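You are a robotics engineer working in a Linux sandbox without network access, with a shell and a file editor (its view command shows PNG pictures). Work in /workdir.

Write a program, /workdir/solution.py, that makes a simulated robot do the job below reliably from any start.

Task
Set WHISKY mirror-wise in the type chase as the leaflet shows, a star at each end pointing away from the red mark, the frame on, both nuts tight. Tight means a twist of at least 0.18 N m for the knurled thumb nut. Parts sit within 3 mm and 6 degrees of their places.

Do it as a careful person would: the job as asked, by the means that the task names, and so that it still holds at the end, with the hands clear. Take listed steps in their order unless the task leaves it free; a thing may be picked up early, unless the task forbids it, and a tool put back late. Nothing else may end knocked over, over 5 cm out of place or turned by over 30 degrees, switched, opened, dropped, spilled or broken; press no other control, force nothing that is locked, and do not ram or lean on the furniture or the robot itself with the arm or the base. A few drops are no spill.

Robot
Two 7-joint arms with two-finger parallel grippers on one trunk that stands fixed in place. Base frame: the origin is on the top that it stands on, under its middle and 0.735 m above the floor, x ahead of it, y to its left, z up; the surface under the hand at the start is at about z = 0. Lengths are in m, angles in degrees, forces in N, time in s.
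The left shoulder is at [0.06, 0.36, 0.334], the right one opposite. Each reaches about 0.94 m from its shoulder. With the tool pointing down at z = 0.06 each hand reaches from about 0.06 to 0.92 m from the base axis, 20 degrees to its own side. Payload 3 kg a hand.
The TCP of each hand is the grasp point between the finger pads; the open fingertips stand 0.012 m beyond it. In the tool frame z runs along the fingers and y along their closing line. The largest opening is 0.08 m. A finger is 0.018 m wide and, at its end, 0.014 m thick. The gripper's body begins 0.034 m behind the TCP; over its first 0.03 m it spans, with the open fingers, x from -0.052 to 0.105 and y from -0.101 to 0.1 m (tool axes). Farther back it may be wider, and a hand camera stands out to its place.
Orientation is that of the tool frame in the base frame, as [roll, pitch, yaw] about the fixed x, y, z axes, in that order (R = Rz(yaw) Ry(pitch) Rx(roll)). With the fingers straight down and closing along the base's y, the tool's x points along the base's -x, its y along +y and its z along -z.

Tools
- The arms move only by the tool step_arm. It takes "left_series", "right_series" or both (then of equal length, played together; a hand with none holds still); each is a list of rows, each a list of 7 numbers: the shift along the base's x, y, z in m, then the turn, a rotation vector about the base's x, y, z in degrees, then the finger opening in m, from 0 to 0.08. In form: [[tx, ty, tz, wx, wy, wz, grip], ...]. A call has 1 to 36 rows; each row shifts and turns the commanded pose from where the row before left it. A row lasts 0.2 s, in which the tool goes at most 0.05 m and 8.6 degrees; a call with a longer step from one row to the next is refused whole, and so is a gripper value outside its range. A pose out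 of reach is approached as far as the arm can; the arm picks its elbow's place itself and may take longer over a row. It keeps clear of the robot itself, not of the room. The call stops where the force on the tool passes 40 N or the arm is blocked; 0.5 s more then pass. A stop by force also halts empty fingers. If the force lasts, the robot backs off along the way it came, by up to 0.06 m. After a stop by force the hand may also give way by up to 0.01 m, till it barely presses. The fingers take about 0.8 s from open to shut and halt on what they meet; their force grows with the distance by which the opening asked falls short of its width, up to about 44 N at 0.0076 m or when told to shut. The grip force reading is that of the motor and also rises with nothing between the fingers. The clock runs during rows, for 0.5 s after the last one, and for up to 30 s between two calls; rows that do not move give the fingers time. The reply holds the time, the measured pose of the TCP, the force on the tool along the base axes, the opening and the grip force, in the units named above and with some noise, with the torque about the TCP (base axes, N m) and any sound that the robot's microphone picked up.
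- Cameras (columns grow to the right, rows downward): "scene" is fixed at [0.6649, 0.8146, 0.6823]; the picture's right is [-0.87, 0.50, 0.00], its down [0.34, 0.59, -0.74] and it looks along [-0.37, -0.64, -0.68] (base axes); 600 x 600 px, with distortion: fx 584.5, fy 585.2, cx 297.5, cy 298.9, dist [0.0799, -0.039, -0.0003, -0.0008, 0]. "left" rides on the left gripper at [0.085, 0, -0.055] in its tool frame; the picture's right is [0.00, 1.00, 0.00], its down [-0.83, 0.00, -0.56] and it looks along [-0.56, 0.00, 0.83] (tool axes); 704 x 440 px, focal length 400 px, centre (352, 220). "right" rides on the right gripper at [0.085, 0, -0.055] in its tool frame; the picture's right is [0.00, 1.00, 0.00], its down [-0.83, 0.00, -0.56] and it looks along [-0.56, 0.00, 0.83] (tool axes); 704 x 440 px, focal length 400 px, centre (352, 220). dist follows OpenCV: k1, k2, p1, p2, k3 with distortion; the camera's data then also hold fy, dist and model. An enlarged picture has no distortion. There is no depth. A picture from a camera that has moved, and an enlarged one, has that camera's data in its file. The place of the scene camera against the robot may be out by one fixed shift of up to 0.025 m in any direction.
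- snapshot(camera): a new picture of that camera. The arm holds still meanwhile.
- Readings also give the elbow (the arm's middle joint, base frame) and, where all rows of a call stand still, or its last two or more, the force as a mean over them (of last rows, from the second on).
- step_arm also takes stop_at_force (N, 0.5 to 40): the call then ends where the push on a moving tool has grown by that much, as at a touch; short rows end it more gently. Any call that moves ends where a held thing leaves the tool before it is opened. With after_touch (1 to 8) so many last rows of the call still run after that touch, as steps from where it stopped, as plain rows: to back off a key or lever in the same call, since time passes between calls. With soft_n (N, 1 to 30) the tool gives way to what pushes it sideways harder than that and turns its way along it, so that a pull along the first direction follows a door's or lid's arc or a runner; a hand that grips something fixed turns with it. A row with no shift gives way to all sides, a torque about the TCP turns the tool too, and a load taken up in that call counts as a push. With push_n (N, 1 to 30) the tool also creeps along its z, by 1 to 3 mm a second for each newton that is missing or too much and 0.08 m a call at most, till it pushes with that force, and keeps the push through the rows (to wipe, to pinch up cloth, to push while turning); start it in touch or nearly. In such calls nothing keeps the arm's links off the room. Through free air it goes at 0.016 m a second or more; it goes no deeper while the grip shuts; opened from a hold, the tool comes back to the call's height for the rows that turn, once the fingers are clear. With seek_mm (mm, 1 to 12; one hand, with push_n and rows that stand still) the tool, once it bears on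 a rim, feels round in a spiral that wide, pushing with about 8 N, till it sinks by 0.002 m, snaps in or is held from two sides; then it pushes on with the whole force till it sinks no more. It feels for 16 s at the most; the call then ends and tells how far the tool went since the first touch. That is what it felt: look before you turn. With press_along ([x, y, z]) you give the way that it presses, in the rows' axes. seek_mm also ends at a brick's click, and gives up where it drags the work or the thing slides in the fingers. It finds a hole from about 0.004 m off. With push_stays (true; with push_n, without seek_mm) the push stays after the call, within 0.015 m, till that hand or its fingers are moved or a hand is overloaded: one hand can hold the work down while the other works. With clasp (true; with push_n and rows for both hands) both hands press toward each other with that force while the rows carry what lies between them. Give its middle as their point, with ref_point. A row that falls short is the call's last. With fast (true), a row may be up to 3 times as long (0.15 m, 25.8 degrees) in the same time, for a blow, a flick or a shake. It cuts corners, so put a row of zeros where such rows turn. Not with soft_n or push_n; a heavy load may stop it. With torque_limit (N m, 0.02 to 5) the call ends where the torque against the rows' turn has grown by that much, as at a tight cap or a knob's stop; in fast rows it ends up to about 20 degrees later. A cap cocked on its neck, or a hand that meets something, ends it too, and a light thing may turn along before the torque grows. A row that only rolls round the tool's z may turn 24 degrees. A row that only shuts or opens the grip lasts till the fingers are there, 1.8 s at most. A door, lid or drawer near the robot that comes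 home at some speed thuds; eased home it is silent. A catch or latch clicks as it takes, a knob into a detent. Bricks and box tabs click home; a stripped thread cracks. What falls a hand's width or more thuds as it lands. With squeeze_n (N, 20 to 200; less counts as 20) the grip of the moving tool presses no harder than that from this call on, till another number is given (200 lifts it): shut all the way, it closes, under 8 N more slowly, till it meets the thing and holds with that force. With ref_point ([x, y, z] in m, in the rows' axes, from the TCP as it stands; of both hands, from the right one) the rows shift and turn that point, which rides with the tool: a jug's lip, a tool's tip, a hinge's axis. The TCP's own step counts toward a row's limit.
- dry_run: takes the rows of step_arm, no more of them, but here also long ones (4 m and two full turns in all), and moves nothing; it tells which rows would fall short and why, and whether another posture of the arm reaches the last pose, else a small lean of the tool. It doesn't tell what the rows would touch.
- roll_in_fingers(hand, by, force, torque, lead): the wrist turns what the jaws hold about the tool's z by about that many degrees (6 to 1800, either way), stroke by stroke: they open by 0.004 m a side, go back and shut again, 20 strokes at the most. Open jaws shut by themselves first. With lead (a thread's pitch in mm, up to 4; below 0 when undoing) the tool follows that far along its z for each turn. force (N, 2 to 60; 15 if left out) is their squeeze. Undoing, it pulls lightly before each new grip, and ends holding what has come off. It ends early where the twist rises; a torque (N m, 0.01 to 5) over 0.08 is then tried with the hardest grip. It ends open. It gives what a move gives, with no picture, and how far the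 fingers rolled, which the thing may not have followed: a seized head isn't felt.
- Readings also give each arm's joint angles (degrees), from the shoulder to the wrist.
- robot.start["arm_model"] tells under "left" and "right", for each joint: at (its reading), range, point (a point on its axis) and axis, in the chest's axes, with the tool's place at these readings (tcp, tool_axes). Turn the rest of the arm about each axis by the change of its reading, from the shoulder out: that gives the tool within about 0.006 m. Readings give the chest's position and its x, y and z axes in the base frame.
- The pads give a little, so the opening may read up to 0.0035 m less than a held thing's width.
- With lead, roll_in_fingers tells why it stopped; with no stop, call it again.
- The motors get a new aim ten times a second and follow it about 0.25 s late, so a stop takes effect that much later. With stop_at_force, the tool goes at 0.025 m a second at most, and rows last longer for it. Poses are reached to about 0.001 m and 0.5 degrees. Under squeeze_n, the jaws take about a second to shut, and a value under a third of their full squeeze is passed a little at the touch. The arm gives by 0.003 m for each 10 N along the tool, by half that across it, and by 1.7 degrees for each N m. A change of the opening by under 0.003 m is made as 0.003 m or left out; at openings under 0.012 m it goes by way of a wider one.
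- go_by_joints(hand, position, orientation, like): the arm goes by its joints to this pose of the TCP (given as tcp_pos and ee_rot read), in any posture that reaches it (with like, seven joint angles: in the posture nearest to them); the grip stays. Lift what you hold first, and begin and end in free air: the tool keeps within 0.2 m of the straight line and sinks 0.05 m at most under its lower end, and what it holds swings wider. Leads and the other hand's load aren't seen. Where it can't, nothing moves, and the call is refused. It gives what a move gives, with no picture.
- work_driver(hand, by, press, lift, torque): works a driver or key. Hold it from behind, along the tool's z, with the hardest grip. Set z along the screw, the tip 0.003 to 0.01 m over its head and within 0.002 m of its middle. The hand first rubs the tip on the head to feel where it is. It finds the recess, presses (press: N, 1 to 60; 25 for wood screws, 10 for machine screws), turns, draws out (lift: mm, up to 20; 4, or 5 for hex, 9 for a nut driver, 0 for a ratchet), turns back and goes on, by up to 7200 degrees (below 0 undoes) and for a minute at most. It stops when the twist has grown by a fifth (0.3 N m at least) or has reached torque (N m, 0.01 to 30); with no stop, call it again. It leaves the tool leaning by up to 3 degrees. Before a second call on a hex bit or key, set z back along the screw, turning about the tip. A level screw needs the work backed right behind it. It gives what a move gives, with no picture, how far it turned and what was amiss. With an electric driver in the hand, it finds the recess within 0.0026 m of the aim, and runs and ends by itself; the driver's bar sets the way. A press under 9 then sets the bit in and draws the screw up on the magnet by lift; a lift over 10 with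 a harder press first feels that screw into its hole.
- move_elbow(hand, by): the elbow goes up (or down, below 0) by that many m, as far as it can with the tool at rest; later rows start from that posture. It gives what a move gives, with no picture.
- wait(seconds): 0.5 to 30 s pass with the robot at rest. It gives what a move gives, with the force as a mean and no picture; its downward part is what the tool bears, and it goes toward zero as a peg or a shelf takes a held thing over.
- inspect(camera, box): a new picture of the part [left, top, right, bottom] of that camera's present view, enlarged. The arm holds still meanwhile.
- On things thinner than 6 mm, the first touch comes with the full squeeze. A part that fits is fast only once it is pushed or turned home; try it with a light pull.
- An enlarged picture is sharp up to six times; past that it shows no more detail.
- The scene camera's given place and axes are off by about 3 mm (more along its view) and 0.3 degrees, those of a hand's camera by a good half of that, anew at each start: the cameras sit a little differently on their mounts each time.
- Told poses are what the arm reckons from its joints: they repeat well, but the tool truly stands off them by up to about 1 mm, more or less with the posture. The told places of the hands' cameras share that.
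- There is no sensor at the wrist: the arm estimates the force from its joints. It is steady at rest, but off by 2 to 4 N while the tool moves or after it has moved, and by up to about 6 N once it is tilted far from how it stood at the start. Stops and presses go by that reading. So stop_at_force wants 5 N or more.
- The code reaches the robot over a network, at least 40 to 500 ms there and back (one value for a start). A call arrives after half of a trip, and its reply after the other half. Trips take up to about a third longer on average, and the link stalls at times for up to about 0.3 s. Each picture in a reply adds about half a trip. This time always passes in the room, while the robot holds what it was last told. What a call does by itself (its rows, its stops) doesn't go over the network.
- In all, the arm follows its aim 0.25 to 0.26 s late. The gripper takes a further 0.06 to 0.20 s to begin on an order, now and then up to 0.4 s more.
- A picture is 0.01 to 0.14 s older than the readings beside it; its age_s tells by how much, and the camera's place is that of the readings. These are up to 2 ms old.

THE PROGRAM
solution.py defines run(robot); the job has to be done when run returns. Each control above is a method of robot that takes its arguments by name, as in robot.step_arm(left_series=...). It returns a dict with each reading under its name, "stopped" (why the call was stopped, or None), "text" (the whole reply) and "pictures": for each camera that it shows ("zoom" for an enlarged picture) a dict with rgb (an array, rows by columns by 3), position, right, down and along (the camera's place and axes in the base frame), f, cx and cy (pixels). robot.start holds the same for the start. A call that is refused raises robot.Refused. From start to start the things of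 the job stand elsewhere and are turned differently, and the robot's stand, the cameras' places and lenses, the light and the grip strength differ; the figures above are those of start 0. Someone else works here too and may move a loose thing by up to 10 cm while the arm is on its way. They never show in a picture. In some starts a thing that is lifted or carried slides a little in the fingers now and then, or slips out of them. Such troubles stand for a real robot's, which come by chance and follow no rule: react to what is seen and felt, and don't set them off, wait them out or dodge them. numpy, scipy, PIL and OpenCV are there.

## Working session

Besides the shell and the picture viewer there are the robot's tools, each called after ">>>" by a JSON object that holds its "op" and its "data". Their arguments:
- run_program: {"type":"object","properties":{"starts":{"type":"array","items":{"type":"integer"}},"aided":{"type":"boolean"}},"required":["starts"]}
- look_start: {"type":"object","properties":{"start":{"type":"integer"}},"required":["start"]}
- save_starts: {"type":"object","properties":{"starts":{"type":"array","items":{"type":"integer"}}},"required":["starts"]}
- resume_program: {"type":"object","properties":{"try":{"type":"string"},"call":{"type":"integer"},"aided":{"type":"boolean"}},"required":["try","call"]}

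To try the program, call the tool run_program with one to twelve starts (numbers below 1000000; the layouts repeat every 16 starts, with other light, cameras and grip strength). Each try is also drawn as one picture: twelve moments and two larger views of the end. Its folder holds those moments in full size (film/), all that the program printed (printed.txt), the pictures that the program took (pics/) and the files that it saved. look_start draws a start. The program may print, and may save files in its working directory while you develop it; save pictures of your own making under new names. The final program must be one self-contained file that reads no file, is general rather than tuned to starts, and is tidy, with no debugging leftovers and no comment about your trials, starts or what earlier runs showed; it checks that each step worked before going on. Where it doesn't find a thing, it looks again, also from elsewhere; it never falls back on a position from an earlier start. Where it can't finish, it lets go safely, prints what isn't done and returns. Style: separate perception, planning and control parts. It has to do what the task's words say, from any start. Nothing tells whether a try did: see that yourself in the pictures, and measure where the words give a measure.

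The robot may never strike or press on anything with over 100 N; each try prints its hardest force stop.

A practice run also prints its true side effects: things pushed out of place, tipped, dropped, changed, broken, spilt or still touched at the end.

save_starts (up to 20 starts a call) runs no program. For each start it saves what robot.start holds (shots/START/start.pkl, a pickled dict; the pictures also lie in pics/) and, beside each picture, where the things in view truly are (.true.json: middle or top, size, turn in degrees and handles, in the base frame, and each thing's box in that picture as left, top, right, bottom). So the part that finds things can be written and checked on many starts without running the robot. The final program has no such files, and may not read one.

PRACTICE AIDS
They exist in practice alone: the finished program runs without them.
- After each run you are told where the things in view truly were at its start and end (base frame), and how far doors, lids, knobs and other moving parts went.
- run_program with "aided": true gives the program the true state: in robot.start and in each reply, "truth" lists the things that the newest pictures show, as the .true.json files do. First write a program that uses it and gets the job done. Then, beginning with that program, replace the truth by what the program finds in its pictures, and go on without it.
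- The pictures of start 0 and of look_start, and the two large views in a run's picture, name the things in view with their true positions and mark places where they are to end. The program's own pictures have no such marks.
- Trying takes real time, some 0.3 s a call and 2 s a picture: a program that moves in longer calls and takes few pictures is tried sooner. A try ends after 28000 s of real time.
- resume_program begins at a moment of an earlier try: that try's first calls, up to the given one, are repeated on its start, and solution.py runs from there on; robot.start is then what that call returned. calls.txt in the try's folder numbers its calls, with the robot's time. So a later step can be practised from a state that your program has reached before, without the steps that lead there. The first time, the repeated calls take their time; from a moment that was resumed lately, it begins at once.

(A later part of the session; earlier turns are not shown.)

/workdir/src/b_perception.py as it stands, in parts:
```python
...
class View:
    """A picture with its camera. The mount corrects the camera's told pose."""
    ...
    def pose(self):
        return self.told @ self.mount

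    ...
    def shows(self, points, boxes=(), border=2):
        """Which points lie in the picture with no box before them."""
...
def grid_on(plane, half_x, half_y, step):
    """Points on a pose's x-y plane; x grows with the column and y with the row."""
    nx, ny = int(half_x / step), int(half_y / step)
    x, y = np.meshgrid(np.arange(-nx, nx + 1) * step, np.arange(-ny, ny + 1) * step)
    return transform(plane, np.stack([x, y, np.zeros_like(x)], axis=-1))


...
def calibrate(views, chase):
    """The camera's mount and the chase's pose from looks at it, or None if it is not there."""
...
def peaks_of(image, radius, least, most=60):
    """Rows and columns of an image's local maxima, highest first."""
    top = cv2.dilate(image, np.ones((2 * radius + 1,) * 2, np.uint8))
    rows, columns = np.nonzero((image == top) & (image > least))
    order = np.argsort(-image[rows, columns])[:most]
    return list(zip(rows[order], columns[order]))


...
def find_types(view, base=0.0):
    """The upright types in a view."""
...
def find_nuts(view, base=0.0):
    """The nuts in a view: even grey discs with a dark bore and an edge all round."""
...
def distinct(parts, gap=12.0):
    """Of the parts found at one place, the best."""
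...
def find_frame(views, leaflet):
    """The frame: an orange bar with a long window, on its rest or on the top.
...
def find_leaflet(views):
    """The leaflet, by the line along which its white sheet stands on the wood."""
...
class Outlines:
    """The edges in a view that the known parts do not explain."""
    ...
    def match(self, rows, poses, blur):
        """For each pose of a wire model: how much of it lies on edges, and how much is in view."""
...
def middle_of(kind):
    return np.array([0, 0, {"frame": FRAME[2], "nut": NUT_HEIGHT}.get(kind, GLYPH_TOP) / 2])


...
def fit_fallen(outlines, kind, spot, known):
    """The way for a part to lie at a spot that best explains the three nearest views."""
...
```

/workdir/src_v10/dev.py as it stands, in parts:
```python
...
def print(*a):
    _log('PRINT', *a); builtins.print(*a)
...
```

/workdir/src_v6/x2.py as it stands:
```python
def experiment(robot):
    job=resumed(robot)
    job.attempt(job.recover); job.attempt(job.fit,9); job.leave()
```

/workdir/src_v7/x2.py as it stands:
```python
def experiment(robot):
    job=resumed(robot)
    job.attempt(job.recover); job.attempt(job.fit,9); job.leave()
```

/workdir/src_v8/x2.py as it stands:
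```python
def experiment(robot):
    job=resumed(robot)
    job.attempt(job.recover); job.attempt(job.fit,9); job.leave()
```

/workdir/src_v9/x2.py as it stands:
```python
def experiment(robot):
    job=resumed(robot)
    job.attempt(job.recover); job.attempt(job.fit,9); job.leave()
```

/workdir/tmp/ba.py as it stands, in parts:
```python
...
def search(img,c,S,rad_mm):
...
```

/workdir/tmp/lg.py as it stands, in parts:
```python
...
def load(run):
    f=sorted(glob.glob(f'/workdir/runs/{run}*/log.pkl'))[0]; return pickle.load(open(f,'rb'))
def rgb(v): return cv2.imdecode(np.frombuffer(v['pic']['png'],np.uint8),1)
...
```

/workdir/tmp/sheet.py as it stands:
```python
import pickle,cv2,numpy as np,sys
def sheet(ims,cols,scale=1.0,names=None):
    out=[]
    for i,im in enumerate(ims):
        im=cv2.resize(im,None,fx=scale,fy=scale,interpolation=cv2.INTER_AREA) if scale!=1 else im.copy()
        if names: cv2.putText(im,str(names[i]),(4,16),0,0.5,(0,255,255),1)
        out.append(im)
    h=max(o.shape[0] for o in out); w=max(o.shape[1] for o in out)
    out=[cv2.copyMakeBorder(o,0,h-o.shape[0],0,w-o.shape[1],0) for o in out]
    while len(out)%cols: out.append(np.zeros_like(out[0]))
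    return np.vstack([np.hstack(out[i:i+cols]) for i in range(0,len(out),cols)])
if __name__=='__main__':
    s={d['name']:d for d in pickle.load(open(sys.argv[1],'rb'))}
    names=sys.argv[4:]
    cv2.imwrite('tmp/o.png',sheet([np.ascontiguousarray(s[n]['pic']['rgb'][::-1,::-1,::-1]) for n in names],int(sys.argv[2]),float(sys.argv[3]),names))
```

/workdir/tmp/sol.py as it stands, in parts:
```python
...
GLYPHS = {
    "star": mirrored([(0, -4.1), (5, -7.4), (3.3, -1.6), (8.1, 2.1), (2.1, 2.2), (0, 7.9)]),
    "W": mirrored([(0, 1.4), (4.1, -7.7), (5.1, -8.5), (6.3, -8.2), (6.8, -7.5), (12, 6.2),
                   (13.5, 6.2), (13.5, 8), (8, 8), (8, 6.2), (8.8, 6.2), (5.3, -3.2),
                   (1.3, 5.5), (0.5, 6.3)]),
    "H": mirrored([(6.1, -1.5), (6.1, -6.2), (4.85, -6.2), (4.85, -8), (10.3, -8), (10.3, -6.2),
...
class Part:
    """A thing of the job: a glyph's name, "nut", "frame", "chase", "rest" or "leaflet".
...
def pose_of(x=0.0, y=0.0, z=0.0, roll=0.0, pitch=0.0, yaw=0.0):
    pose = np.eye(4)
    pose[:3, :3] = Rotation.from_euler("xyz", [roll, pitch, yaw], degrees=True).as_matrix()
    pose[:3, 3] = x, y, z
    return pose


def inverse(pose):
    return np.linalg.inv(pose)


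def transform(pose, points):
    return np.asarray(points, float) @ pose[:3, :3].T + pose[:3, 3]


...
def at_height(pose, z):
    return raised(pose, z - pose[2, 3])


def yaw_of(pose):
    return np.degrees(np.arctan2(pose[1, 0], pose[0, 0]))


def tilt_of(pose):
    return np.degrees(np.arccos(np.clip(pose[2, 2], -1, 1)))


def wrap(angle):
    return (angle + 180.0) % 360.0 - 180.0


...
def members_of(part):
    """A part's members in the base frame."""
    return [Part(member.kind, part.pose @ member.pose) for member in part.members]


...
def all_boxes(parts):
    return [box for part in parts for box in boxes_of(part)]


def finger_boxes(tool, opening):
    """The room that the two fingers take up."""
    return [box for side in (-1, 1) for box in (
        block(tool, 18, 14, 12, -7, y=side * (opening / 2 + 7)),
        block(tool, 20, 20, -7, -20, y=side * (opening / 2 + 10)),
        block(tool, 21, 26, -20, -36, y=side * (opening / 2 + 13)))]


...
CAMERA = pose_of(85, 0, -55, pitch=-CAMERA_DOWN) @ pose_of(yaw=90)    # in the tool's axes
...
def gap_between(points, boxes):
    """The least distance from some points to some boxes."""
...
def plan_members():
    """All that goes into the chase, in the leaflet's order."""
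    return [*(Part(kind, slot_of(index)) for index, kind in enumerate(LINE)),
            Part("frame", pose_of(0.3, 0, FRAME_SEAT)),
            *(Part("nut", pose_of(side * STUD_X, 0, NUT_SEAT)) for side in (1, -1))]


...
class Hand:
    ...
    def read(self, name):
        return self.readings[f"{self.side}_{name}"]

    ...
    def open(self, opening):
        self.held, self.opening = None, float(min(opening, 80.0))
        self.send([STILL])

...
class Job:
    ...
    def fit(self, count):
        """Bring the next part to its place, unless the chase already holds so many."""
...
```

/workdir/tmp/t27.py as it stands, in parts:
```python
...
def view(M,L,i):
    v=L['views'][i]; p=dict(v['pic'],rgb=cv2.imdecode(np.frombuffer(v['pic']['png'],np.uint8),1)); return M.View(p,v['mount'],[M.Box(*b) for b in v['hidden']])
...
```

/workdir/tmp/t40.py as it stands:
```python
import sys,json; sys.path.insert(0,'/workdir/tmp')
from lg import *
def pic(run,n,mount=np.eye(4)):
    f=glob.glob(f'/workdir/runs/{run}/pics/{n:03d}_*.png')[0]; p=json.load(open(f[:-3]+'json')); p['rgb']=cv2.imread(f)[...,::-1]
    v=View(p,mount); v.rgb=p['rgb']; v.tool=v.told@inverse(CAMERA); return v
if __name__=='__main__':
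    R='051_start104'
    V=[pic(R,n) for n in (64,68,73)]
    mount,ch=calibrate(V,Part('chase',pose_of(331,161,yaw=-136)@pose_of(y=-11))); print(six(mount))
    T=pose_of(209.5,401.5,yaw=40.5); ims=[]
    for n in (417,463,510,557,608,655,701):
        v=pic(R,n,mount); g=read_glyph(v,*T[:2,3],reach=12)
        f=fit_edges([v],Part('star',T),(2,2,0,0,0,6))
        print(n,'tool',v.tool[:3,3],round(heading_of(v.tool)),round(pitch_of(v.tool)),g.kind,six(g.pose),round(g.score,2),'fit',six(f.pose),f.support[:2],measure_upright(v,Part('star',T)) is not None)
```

```bash
cd /workdir; for f in runs/*_start{8,24,40,56}/log.txt; do echo $f; grep -h "shut<take" $f | awk '{ $1=$1; print }' | grep "\[2[01][0-9]\.\?[0-9]* \(39\|40\)" | cut -c1-130; done 2>/dev/null; echo; grep -h "did not get" runs/04[2-4]*/log.txt | sort | uniq -c; for s in 73 74 75 83; do echo $s; cat runs/046_start$s/printed.txt; done
python3 - <<'E'
import glob,re,pickle,sys
sys.path.insert(0,'/workdir/tmp')
from lg import *
for f in sorted(glob.glob('/workdir/runs/04[2-4]*/log.txt')+glob.glob('/workdir/runs/034*/log.txt')):
    last=None
    lines=open(f).read().split('\n')
    for i,l in enumerate(lines):
        m=re.match(r'\s+fit(\d+) (\w+) measure_upright',l)
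        if m: last=(int(m[1]),m[2])
        if 'shut<take' in l and last and last[1] in GLYPHS:
            h,p,w=(float(re.search(rf' {k}(-?[\d.]+) ',l)[1]) for k in 'hpw')
            L=L if 'Lf' in globals() and Lf==f else pickle.load(open(f[:-3]+'pkl','rb')); Lf=f
            y=yaw_of(L['fits'][last[0]]['out']); d=wrap(h-y); sk=(d+45)%90-45
            if abs(sk)>8: print(f.split('/')[3],last[1],'rel',round(d),'skew',round(sk),'pitch',p,'w',w)
            last=None
E
```

```text
runs/029_start8/log.txt
runs/033_start8/log.txt
runs/034_start8/log.txt
#221 395s r shut<take<take_any n2 [209. 402.2 32.1] h152.0 p-30.0 F[-0.3, 0.1, 2.1] Tz0.13 w22.8 q[45, 76, 47, 66, -21, 47, -77]
runs/016_start24/log.txt
runs/043_start40/log.txt
#377 680s r shut<take<take_any n2 [208.5 403.6 32.1] h151.9 p-30.0 F[1.0, 0.1, -1.2] Tz0.13 w22.8 q[51, 72, 37, 65, -7, 46, -83]
runs/044_start56/log.txt
#200 375s l shut<take<take_any n2 [211. 402.7 31.6] h39.9 p45.1 F[-3.8, -2.4, -1.7] Tz0.12 w19.8 q[-18, 13, -5, 166, 18, 46, -1]

      1 PRINT Setback: the fingers did not get the H.
      1 PRINT Setback: the fingers did not get the I.
      1 PRINT Setback: the fingers did not get the K.
      1 PRINT Setback: the fingers did not get the S.
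      2 PRINT Setback: the fingers did not get the W.
      1 PRINT Setback: the fingers did not get the Y.
      1 PRINT Setback: the fingers did not get the nut.
      1 PRINT Setback: the fingers did not get the star.
73
Setback: the fingers did not get the S.
Done: the line is set, the frame is on and both nuts are tight.
74
Setback: the fingers did not get the Y.
Done: the line is set, the frame is on and both nuts are tight.
75
Setback: the star slipped out of the fingers.
Setback: the fingers did not get the H.
Done: the line is set, the frame is on and both nuts are tight.
83
Setback: the fingers did not get the nut.
Done: the line is set, the frame is on and both nuts are tight.
042_start32 star rel -158 skew 22 pitch -14.9 w 19.8
042_start37 H rel 22 skew 22 pitch -15.2 w 19.9
043_start40 H rel 158 skew -22 pitch -0.2 w 20.0
043_start40 star rel 112 skew 22 pitch -30.0 w 22.8
043_start41 S rel -22 skew -22 pitch 0.3 w 24.3
043_start41 S rel -22 skew -22 pitch -15.1 w 19.8
043_start45 H rel 158 skew -22 pitch 15.2 w 19.9
043_start45 I rel 158 skew -22 pitch 15.0 w 22.7
043_start59 Y rel -22 skew -22 pitch -14.9 w 19.8
044_start48 star rel -158 skew 22 pitch -14.9 w 19.8
044_start53 H rel 22 skew 22 pitch -15.1 w 19.7
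044_start56 H rel 158 skew -22 pitch -0.3 w 19.8
044_start57 S rel 22 skew 22 pitch -15.1 w 19.7
```

```bash
cd /workdir; cat runs/051_start107/printed.txt; python3 - <<'E'
import glob,json,numpy as np
for f in sorted(glob.glob('/workdir/runs/051_start107/pics/*.json'),key=lambda f:int(f.split('/')[-1].split('_')[0])):
    c=json.load(open(f)); n=f.split('/')[-1]
    if 'zoom' in n or not 130<int(n.split('_')[0])<470: continue
    print(n,np.round(np.array(c['position'])*1e3).astype(int),np.round(c['along'],2))
E
grep -n -i "stop\|force" runs/051_start107/calls.txt | head; head -3 runs/051_start107/calls.txt
```

```text
Setback: the I slipped out of the fingers.
Setback: the right hand was stopped on its way.
Done: the line is set, the frame is on and both nuts are tight.
143_right.json [430 261 134] [-0.52 -0.53 -0.67]
150_left.json [353 435 155] [ 0.16 -0.54 -0.83]
163_left.json [380 270 449] [ 0.4  -0.4  -0.83]
186_left.json [467 239 155] [-0.51 -0.23 -0.83]
191_left.json [467 239 154] [-0.51 -0.23 -0.83]
201_left.json [381 271 449] [ 0.39 -0.4  -0.83]
246_left.json [380 270 449] [ 0.39 -0.4  -0.83]
269_left.json [316  92 134] [-0.64 -0.33 -0.69]
274_left.json [316  93 135] [-0.64 -0.33 -0.7 ]
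284_left.json [380 270 448] [ 0.4  -0.4  -0.82]
307_left.json [238 -60 154] [-0.49  0.29 -0.82]
314_left.json [440 269 154] [-0.4  -0.4  -0.82]
316_left.json [442 271 111] [-0.39 -0.39 -0.83]
322_left.json [438 268 113] [-0.38 -0.39 -0.84]
338_left.json [438 267 156] [-0.38 -0.39 -0.84]
345_right.json [352 214 156] [-0.33  0.45 -0.83]
354_right.json [450 281 156] [-0.4  -0.4  -0.83]
356_right.json [452 282 114] [-0.39 -0.39 -0.83]
373_right.json [447 279 157] [-0.38 -0.39 -0.84]
379_left.json [379 563 154] [ 0.11 -0.55 -0.82]
386_left.json [343 171 154] [ 0.39  0.4  -0.83]
388_left.json [344 173 115] [ 0.39  0.4  -0.83]
399_left.json [340 168 154] [ 0.39  0.4  -0.83]
442_right.json [333 374 133] [-0.71 -0.26 -0.66]
453_right.json [488 318 132] [-0.54 -0.53 -0.65]
455_right.json [489 323  93] [-0.51 -0.53 -0.67]
467_right.json [487 319 134] [-0.52 -0.53 -0.67]
1 0.1 s dry_run
2 3.6 s step_arm
3 3.7 s dry_run
```

View /workdir/runs/051_start107/film.png

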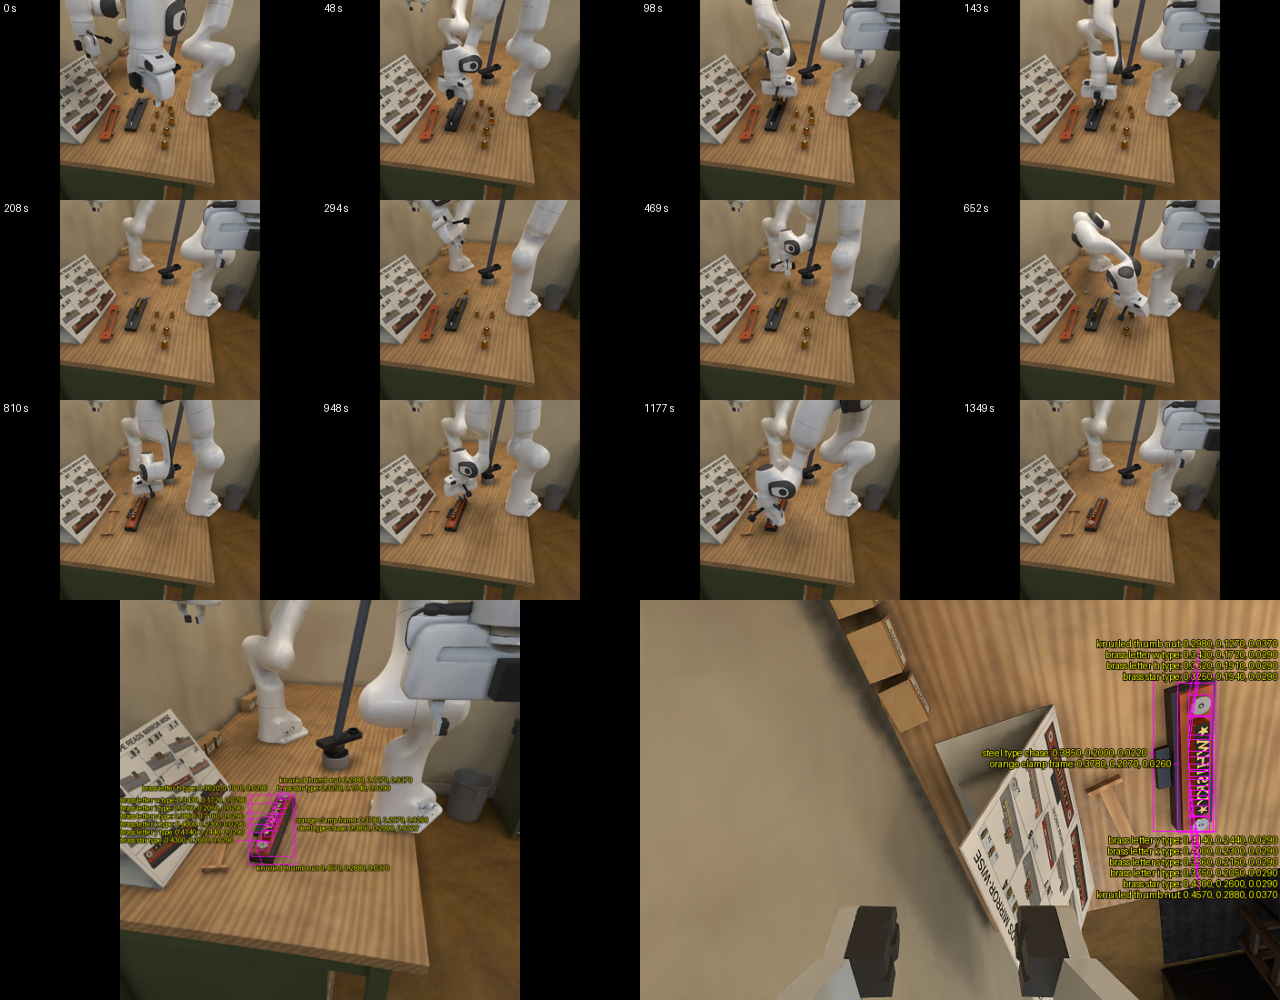

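```bash
cd /workdir; awk '$1>=160 && $1<=232' runs/051_start107/calls.txt | grep -v inspect | tr '\n' ';'; echo; ls runs/051_start107/pics | grep png | sed -n 1,200p | awk -F_ '$1>=195 && $1<=250' | tr '\n' ' '; cat build.py; cat src/x2.py
```

```text
160 274.4 s step_arm;161 274.5 s snapshot;162 275.2 s dry_run;163 278.8 s step_arm;164 282.6 s step_arm;165 284.5 s step_arm;166 285.5 s step_arm;167 287.5 s step_arm;168 287.6 s dry_run;169 291.3 s step_arm;170 291.4 s snapshot;171 291.6 s dry_run;172 293.8 s step_arm;177 296.2 s dry_run;178 298.4 s step_arm;183 300.7 s dry_run;184 302.9 s step_arm;189 316.9 s dry_run;190 319.9 s step_arm;195 328.0 s dry_run;196 330.5 s step_arm;197 331.9 s move_elbow;198 332.0 s dry_run;199 334.7 s step_arm;204 349.8 s dry_run;205 352.5 s step_arm;206 353.5 s step_arm;207 353.6 s dry_run;208 356.3 s step_arm;209 356.4 s dry_run;210 360.6 s step_arm;211 360.7 s snapshot;212 360.9 s dry_run;213 363.3 s step_arm;218 366.4 s dry_run;219 368.7 s step_arm;224 372.0 s dry_run;225 374.4 s step_arm;230 398.0 s dry_run;231 402.4 s step_arm;232 402.6 s snapshot;
201_left.png 205_zoom.png 206_zoom.png 207_zoom.png 208_zoom.png 211_zoom.png 212_zoom.png 213_zoom.png 214_zoom.png 217_zoom.png 218_zoom.png 219_zoom.png 220_zoom.png 224_zoom.png 225_zoom.png 226_zoom.png 227_zoom.png 234_zoom.png 235_zoom.png 236_zoom.png 237_zoom.png 246_left.png 249_zoom.png 250_zoom.png import sys,glob
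parts=[open(f).read().rstrip('\n')+'\n' for f in sorted(glob.glob('/workdir/src/[a-e]_*.py'))]
src='\n\n'.join(parts)
open('/workdir/tmp/sol.py','w').write(src)
for extra in sys.argv[1:]:
    if ':' in extra:
        import pickle,base64
        r,c=extra.split(':'); L=pickle.load(open(sorted(glob.glob(f'/workdir/runs/{r}*/log.pkl'))[0],'rb'))
        src+='\nRESUMES=globals().get("RESUMES",[])+['+repr(base64.b64encode(pickle.dumps((L['states'][int(c) if c!='end' else c],L['start']))).decode())+']\n'; continue
    src+='\n\n'+open(f'/workdir/src/{extra}.py').read()
open('/workdir/solution.py','w').write(src)
compile(src,'solution.py','exec')
print('built',len(src.splitlines()),'lines')
def experiment(robot):
    job = resumed(robot)
    job.scene.loose = [p for p in job.scene.loose if p.kind != 'frame']
    job.recover()
    job.survey = job.survey
    steps = [(job.fit, 9), (job.fit, 10), (job.tighten_nut,), (job.fit, 11), (job.tighten_nut,), (job.check_work,)]
    for s in steps: job.attempt(*s)
    job.leave(); print(job.doubts)
```

```bash
cd /workdir; cp solution.py tmp/solution_v10.py; cat > solution.py <<'E'
def run(robot):
    print(robot.start.get("text"))
    robot.snapshot(camera="scene")
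    robot.snapshot(camera="left")
    robot.snapshot(camera="right")
E
```

```text
(no output)
```

>>> {"op": "resume_program", "data": {"try": "051_start107", "call": 205, "aided": true}}

```text
start 107: the program ran to its end; ended at 353 s after 3 calls; force stops 1, the hardest at 40 N; side effects: none; picture: runs/052_start107/film.png
truly, at the start (base frame, m): steel type chase middle [0.386, 0.2, 0.022], turned -134.0 degrees; brass star type middle [0.212, 0.212, 0.019], turned 27.0 degrees; brass letter y type middle [0.237, 0.339, 0.019], turned -138.0 degrees; brass letter k type middle [0.394, 0.479, 0.019], turned 102.0 degrees; brass letter s type middle [0.297, 0.284, 0.019], turned 126.0 degrees; brass letter i type middle [0.373, 0.358, 0.019], turned 106.0 degrees; brass letter h type middle [0.21, 0.29, 0.019], turned -29.0 degrees; brass letter w type middle [0.271, 0.378, 0.019], turned -38.0 degrees; brass star type middle [0.338, 0.422, 0.019], turned -171.0 degrees; orange clamp frame middle [0.525, 0.186, 0.018], turned -123.0 degrees; knurled thumb nut middle [0.326, -0.035, 0.007], turned -147.0 degrees; knurled thumb nut middle [0.238, 0.1, 0.007], turned -72.0 degrees; strap stamp leaflet middle [0.608, 0.034, 0.133], turned -135.0 degrees; frame rest middle [0.525, 0.186, 0.007], turned -123.0 degrees
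truly, at the end (base frame, m): steel type chase middle [0.386, 0.2, 0.022], turned -134.0 degrees; brass star type middle [0.325, 0.154, 0.03], turned -134.0 degrees; brass letter y type middle [0.237, 0.339, 0.019], turned -138.0 degrees; brass letter k type middle [0.394, 0.479, 0.019], turned 102.0 degrees; brass letter s type middle [0.297, 0.284, 0.019], turned 126.0 degrees; brass letter i type middle [0.219, 0.042, 0.012], turned -63.0 degrees; brass letter h type middle [0.362, 0.191, 0.03], turned 46.0 degrees; brass letter w type middle [0.344, 0.172, 0.03], turned -134.0 degrees; brass star type middle [0.338, 0.422, 0.019], turned -171.0 degrees; orange clamp frame middle [0.525, 0.186, 0.018], turned -123.0 degrees; knurled thumb nut middle [0.326, -0.035, 0.007], turned -147.0 degrees; knurled thumb nut middle [0.238, 0.1, 0.007], turned -72.0 degrees; small carton of rivets middle [0.472, -0.249, 0.025], turned -131.0 degrees; small carton of burrs middle [0.417, -0.304, 0.033], turned -136.0 degrees; small carton of snaps middle [0.362, -0.359, 0.029], turned -138.0 degrees; small carton of eyelets middle [0.307, -0.415, 0.025], turned -130.0 degrees
clock: 352.5
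left_tcp_pos: [0.3306, 0.6819, 0.4496]
left_ee_rot: [-180.0, 0.2, -130.1]
left_force: [-0.7, 0.2, 1.0]
left_torque: [0.14, -0.08, -0.15]
left_width: 0.08
left_gripper_force: 0.1
left_joint angles: [-18.2, -28.7, -25.7, 127.0, -12.2, 79.3, 11.1]
left_elbow: [-0.0329, 0.3669, 0.6471]
right_tcp_pos: [0.4467, -0.2166, 0.2492]
right_ee_rot: [179.8, -3.0, -125.8]
right_force: [0.2, 1.2, -0.9]
right_torque: [-0.17, 0.19, -0.11]
right_width: 0.034
right_gripper_force: 0.1
right_joint angles: [2.5, -16.1, 18.4, 148.1, 4.6, 49.9, -37.1]
right_elbow: [0.046, -0.335, 0.6589]
right joints allow a turn about the tool's z of: [190.0, -180.0]
chest position: [0.0001, 0.0001, 0.3341]
chest axes: [[1.0, -0.0001, 0.0], [0.0001, 1.0, 0.0], [0.0, 0.0, 1.0]]
stops so far: 1, the hardest at 40 N
stopped in row 11 (right hand): the force on the tool passed its limit at 40 N (the readings are from after the stop); the commanded pose is now the measured one
```

```bash
cd /workdir; cp tmp/solution_v10.py solution.py; cat > tmp/t41.py <<'E'
import sys,json; sys.path.insert(0,'/workdir/tmp')
from t40 import *
def sharp(run,n,mount):
    T=[pic(run,n+k,mount) for k in range(4)]
    f=glob.glob(f'/workdir/runs/{run}/pics/{n:03d}_*.json')[0]; p=json.load(open(f))
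    p['rgb']=np.vstack([np.hstack([T[0].rgb,T[1].rgb]),np.hstack([T[2].rgb,T[3].rgb])]); v=View(p,mount,calibrated=True); v.rgb=p['rgb']
    v.hidden_by=finger_boxes(v.told@inverse(CAMERA),81); return v
if __name__=='__main__':
    R='051_start107'
    ims=[cv2.imread(f) for f in sorted(glob.glob('/workdir/runs/052_start107/pics/*.png'))[-3:]]
    ims=[cv2.resize(i,(704,440)) for i in ims[:1]]+[ims[2][::-1,::-1].copy()]
    ims+=[cv2.resize(sharp(R,n,np.eye(4)).rgb[::-1,::-1,::-1].copy(),(704,440),interpolation=cv2.INTER_AREA) for n in (205,234)]
    cv2.imwrite('/workdir/tmp/o.png',sheet(ims,2,1.0,['scene','right','205','234']))
E
python3 tmp/t41.py; ls runs/051_start107/pics | grep "png" | head -40 | tr '\n' ' '
```

```text
000_left.png 000_right.png 000_scene.png 006_left.png 009_zoom.png 010_zoom.png 011_zoom.png 012_zoom.png 016_zoom.png 017_zoom.png 018_zoom.png 019_zoom.png 023_zoom.png 024_zoom.png 025_zoom.png 026_zoom.png 030_left.png 034_left.png 037_left.png 044_right.png 048_right.png 052_right.png 057_right.png 069_right.png 071_right.png 086_right.png 090_right.png 098_right.png 101_right.png 111_right.png 116_right.png 128_right.png 130_right.png 143_right.png 150_left.png 163_left.png 166_zoom.png 167_zoom.png 168_zoom.png 169_zoom.png 
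```

View /workdir/tmp/o.png

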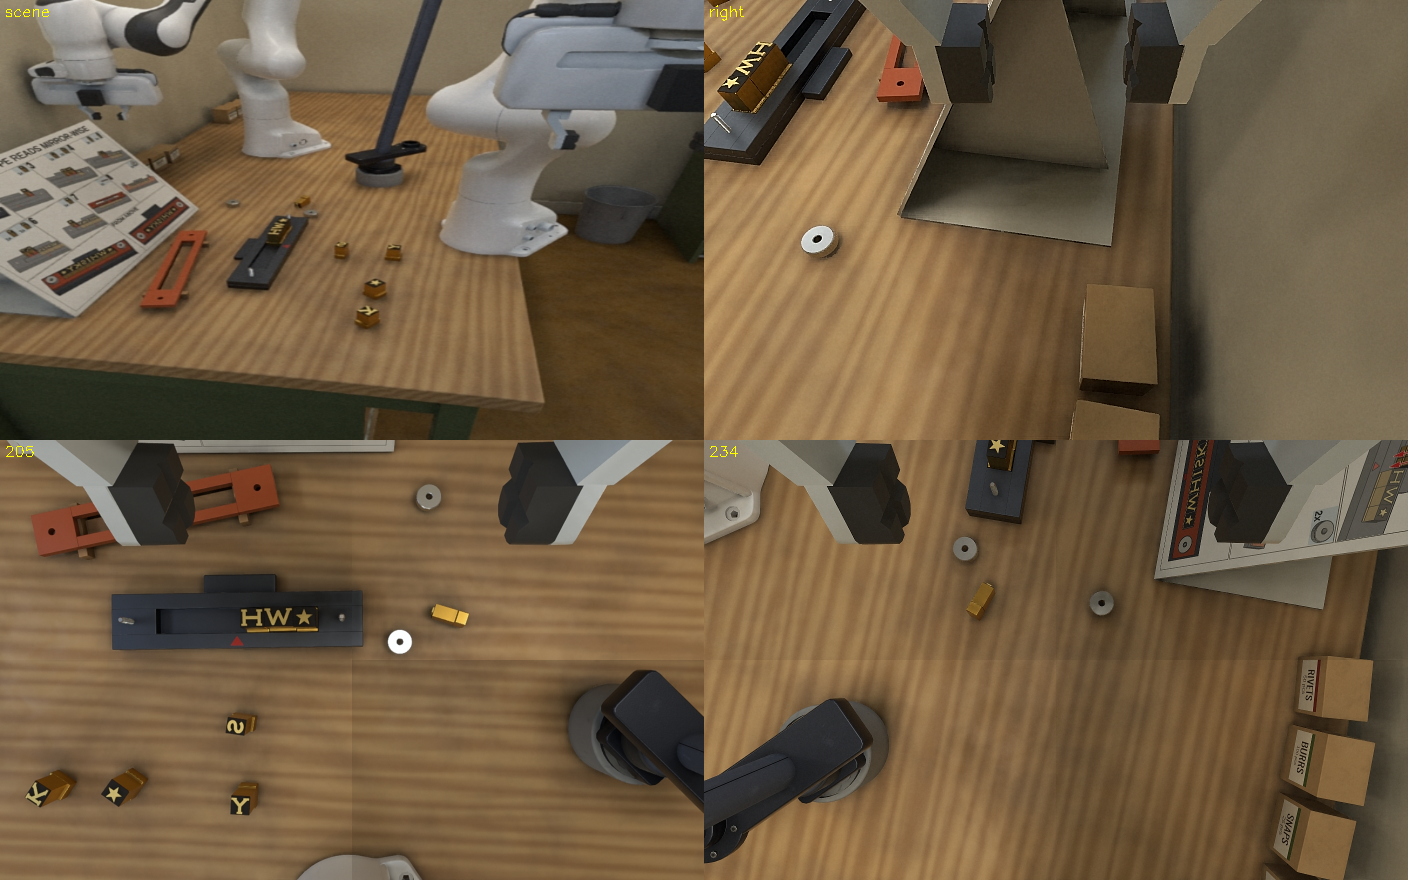

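```bash
cd /workdir; cat > tmp/t42.py <<'E'
import sys,json; sys.path.insert(0,'/workdir/tmp')
from t41 import *
R='051_start107'
C=Part('chase',pose_of(386,200,yaw=-134)@pose_of(y=-11))
ml,ch=calibrate([pic(R,n) for n in (30,34,37)],C); mr,_=calibrate([pic(R,n) for n in (44,48,52)],C)
chase=Part('chase',ch,members=tuple(plan_members()[:3]))
V=[sharp(R,n,ml) for n in (205,211,217,224)]+[sharp(R,234,mr)]
leaf=find_leaflet([pic(R,201,ml)]+V[:3]); print('leaf',six(leaf.pose))
found=distinct([p for v in V for p in find_types(v)+find_nuts(v)]); frame=find_frame(V[:3],leaf)
known=[chase,*members_of(chase),leaf,frame,Part('rest',at_height(frame.pose,0))]
known+=[p for p in found if gap_between(p.pose[None,:3,3],all_boxes(known))>8]
for p in known: print(p.kind,six(p.pose),round(p.score,2))
for k in (3,5):
    views=V[:k]; outlines=[Outlines(v,known) for v in views]
    grid = grid_on(at_height(ch, 18), 500, 400, 3.0)
    seen = np.array([view.shows(grid, border=30) for view in views])
    clutter = np.sum([one.clutter(grid) for one in outlines] * seen, axis=0)
    clutter = np.float32(clutter / (seen.sum(axis=0) + 0.3))
    print('views',k)
    for peak in peaks_of(clutter,5,0.01,14):
        p=fit_fallen(outlines,'I',pose_of(*grid[peak]),known)
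        print('  ',grid[peak][:2],'clutter %.3f'%clutter[peak],'seen',seen[(slice(None),*peak)].sum(),transform(p.pose,middle_of('I')),'tilt %.0f'%tilt_of(p.pose),'fit %.2f total %.2f'%(p.score,p.score+4*min(clutter[peak],0.05)),'leaf y %.0f'%transform(inverse(leaf.pose),grid[peak])[1])
E
python3 tmp/t42.py
```

```text
leaf [ 543.56  103.9     0.      0.      0.   -135.2 ]
chase [ 378.27  207.69    0.      0.      0.   -134.61] 1.0
star [ 325.15  153.84   11.      0.      0.   -134.61] 1.0
W [ 343.55  172.49   11.      0.      0.   -134.61] 1.0
H [ 362.51  191.71   11.      0.      0.   -134.61] 1.0
leaflet [ 543.56  103.9     0.      0.      0.   -135.2 ] 0.86
frame [526.53 184.76  14.     0.    -0.    56.66] 0.8
rest [526.53 184.76   0.     0.    -0.    56.66] 1.0
star [ 339.64  421.53   -0.      0.     -0.   -170.3 ] 1.73
K [395.71 479.64  -0.     0.     0.   101.63] 1.73
S [299.18 283.86  -0.     0.     0.   126.34] 1.69
Y [ 238.18  338.98   -0.      0.     -0.   -138.25] 1.69
nut [237.43 100.68   0.     0.     0.    -0.  ] 0.77
nut [327.68 -36.46   0.     0.     0.    -0.  ] 0.66
views 3
   [16.97 -4.79] clutter 0.041 seen 1 [ 23.02 -11.63  28.31] tilt 126 fit 0.12 total 0.28 leaf y -294
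   [232.96  51.84] clutter 0.037 seen 2 [222.27  44.13  14.44] tilt 88 fit 0.59 total 0.74 leaf y -182
   [655.39 633.86] clutter 0.037 seen 1 [656.21 633.77  56.38] tilt 121 fit 0.34 total 0.49 leaf y -297
   [ 74.48 271.38] clutter 0.033 seen 2 [ 60.15 278.73  28.42] tilt 61 fit 0.38 total 0.51 leaf y -449
   [714.67 339.39] clutter 0.025 seen 1 [701.66 351.29  53.43] tilt 158 fit 0.35 total 0.45 leaf y -47
   [-61.62   9.52] clutter 0.021 seen 1 [-59.03   8.73  20.83] tilt 123 fit 0.27 total 0.35 leaf y -359
   [765.32 377.92] clutter 0.020 seen 2 [757.01 383.75  14.23] tilt 91 fit 0.33 total 0.41 leaf y -38
   [ 15.24 -62.08] clutter 0.020 seen 1 [ 20.94 -62.45  23.55] tilt 128 fit 0.28 total 0.36 leaf y -255
   [590.05 571.89] clutter 0.019 seen 2 [579.67 578.43  24.46] tilt 154 fit 0.20 total 0.28 leaf y -299
   [374.   211.91] clutter 0.018 seen 3 [380.08 218.57  34.12] tilt 161 fit 0.28 total 0.35 leaf y -196
   [793.   363.26] clutter 0.017 seen 1 [796.66 368.03  55.66] tilt 125 fit 0.05 total 0.12 leaf y -8
   [473.11 299.56] clutter 0.016 seen 3 [474.73 296.67  19.34] tilt 174 fit 0.18 total 0.25 leaf y -188
   [830.52 461.1 ] clutter 0.016 seen 1 [829.2  458.66  20.47] tilt 124 fit 0.36 total 0.42 leaf y -51
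   [106.09 303.42] clutter 0.013 seen 2 [111.54 304.8   25.59] tilt 139 fit 0.20 total 0.25 leaf y -450
views 5
   [ 409.28 -294.86] clutter 0.084 seen 1 [ 407.49 -284.08   30.32] tilt 133 fit 0.52 total 0.72 leaf y 188
   [ 459.79 -235.12] clutter 0.079 seen 1 [ 454.72 -237.57   27.19] tilt 131 fit 0.55 total 0.75 leaf y 182
   [ 354.48 -346.15] clutter 0.074 seen 1 [ 350.22 -345.62   26.57] tilt 122 fit 0.49 total 0.69 leaf y 186
   [19.11 -6.9 ] clutter 0.047 seen 2 [15.06 -7.72 16.99] tilt 147 fit 0.29 total 0.47 leaf y -291
   [ 59.59 277.64] clutter 0.046 seen 1 [ 62.68 280.46  39.49] tilt 148 fit 0.41 total 0.59 leaf y -464
   [209.73  36.83] clutter 0.039 seen 3 [221.42  42.83  14.95] tilt 97 fit 0.61 total 0.77 leaf y -188
   [655.39 633.86] clutter 0.037 seen 1 [650.83 635.69  19.04] tilt 143 fit 0.34 total 0.49 leaf y -297
   [495.32 774.9 ] clutter 0.030 seen 1 [512.15 771.48  44.67] tilt 126 fit 0.18 total 0.30 leaf y -510
   [714.67 339.39] clutter 0.025 seen 1 [722.94 353.79  27.51] tilt 78 fit 0.44 total 0.54 leaf y -47
   [468.84 303.77] clutter 0.024 seen 4 [468.84 306.81  33.62] tilt 171 fit 0.20 total 0.29 leaf y -194
   [429.72 751.11] clutter 0.022 seen 1 [434.97 754.95  20.83] tilt 142 fit 0.05 total 0.14 leaf y -539
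   [-53.16  13.82] clutter 0.021 seen 2 [-52.77  15.    61.77] tilt 127 fit 0.26 total 0.35 leaf y -357
   [765.32 377.92] clutter 0.020 seen 2 [755.44 374.38  14.54] tilt 123 fit 0.43 total 0.51 leaf y -38
   [594.29 571.92] clutter 0.019 seen 2 [571.57 570.75  28.65] tilt 154 fit 0.10 total 0.18 leaf y -296
```

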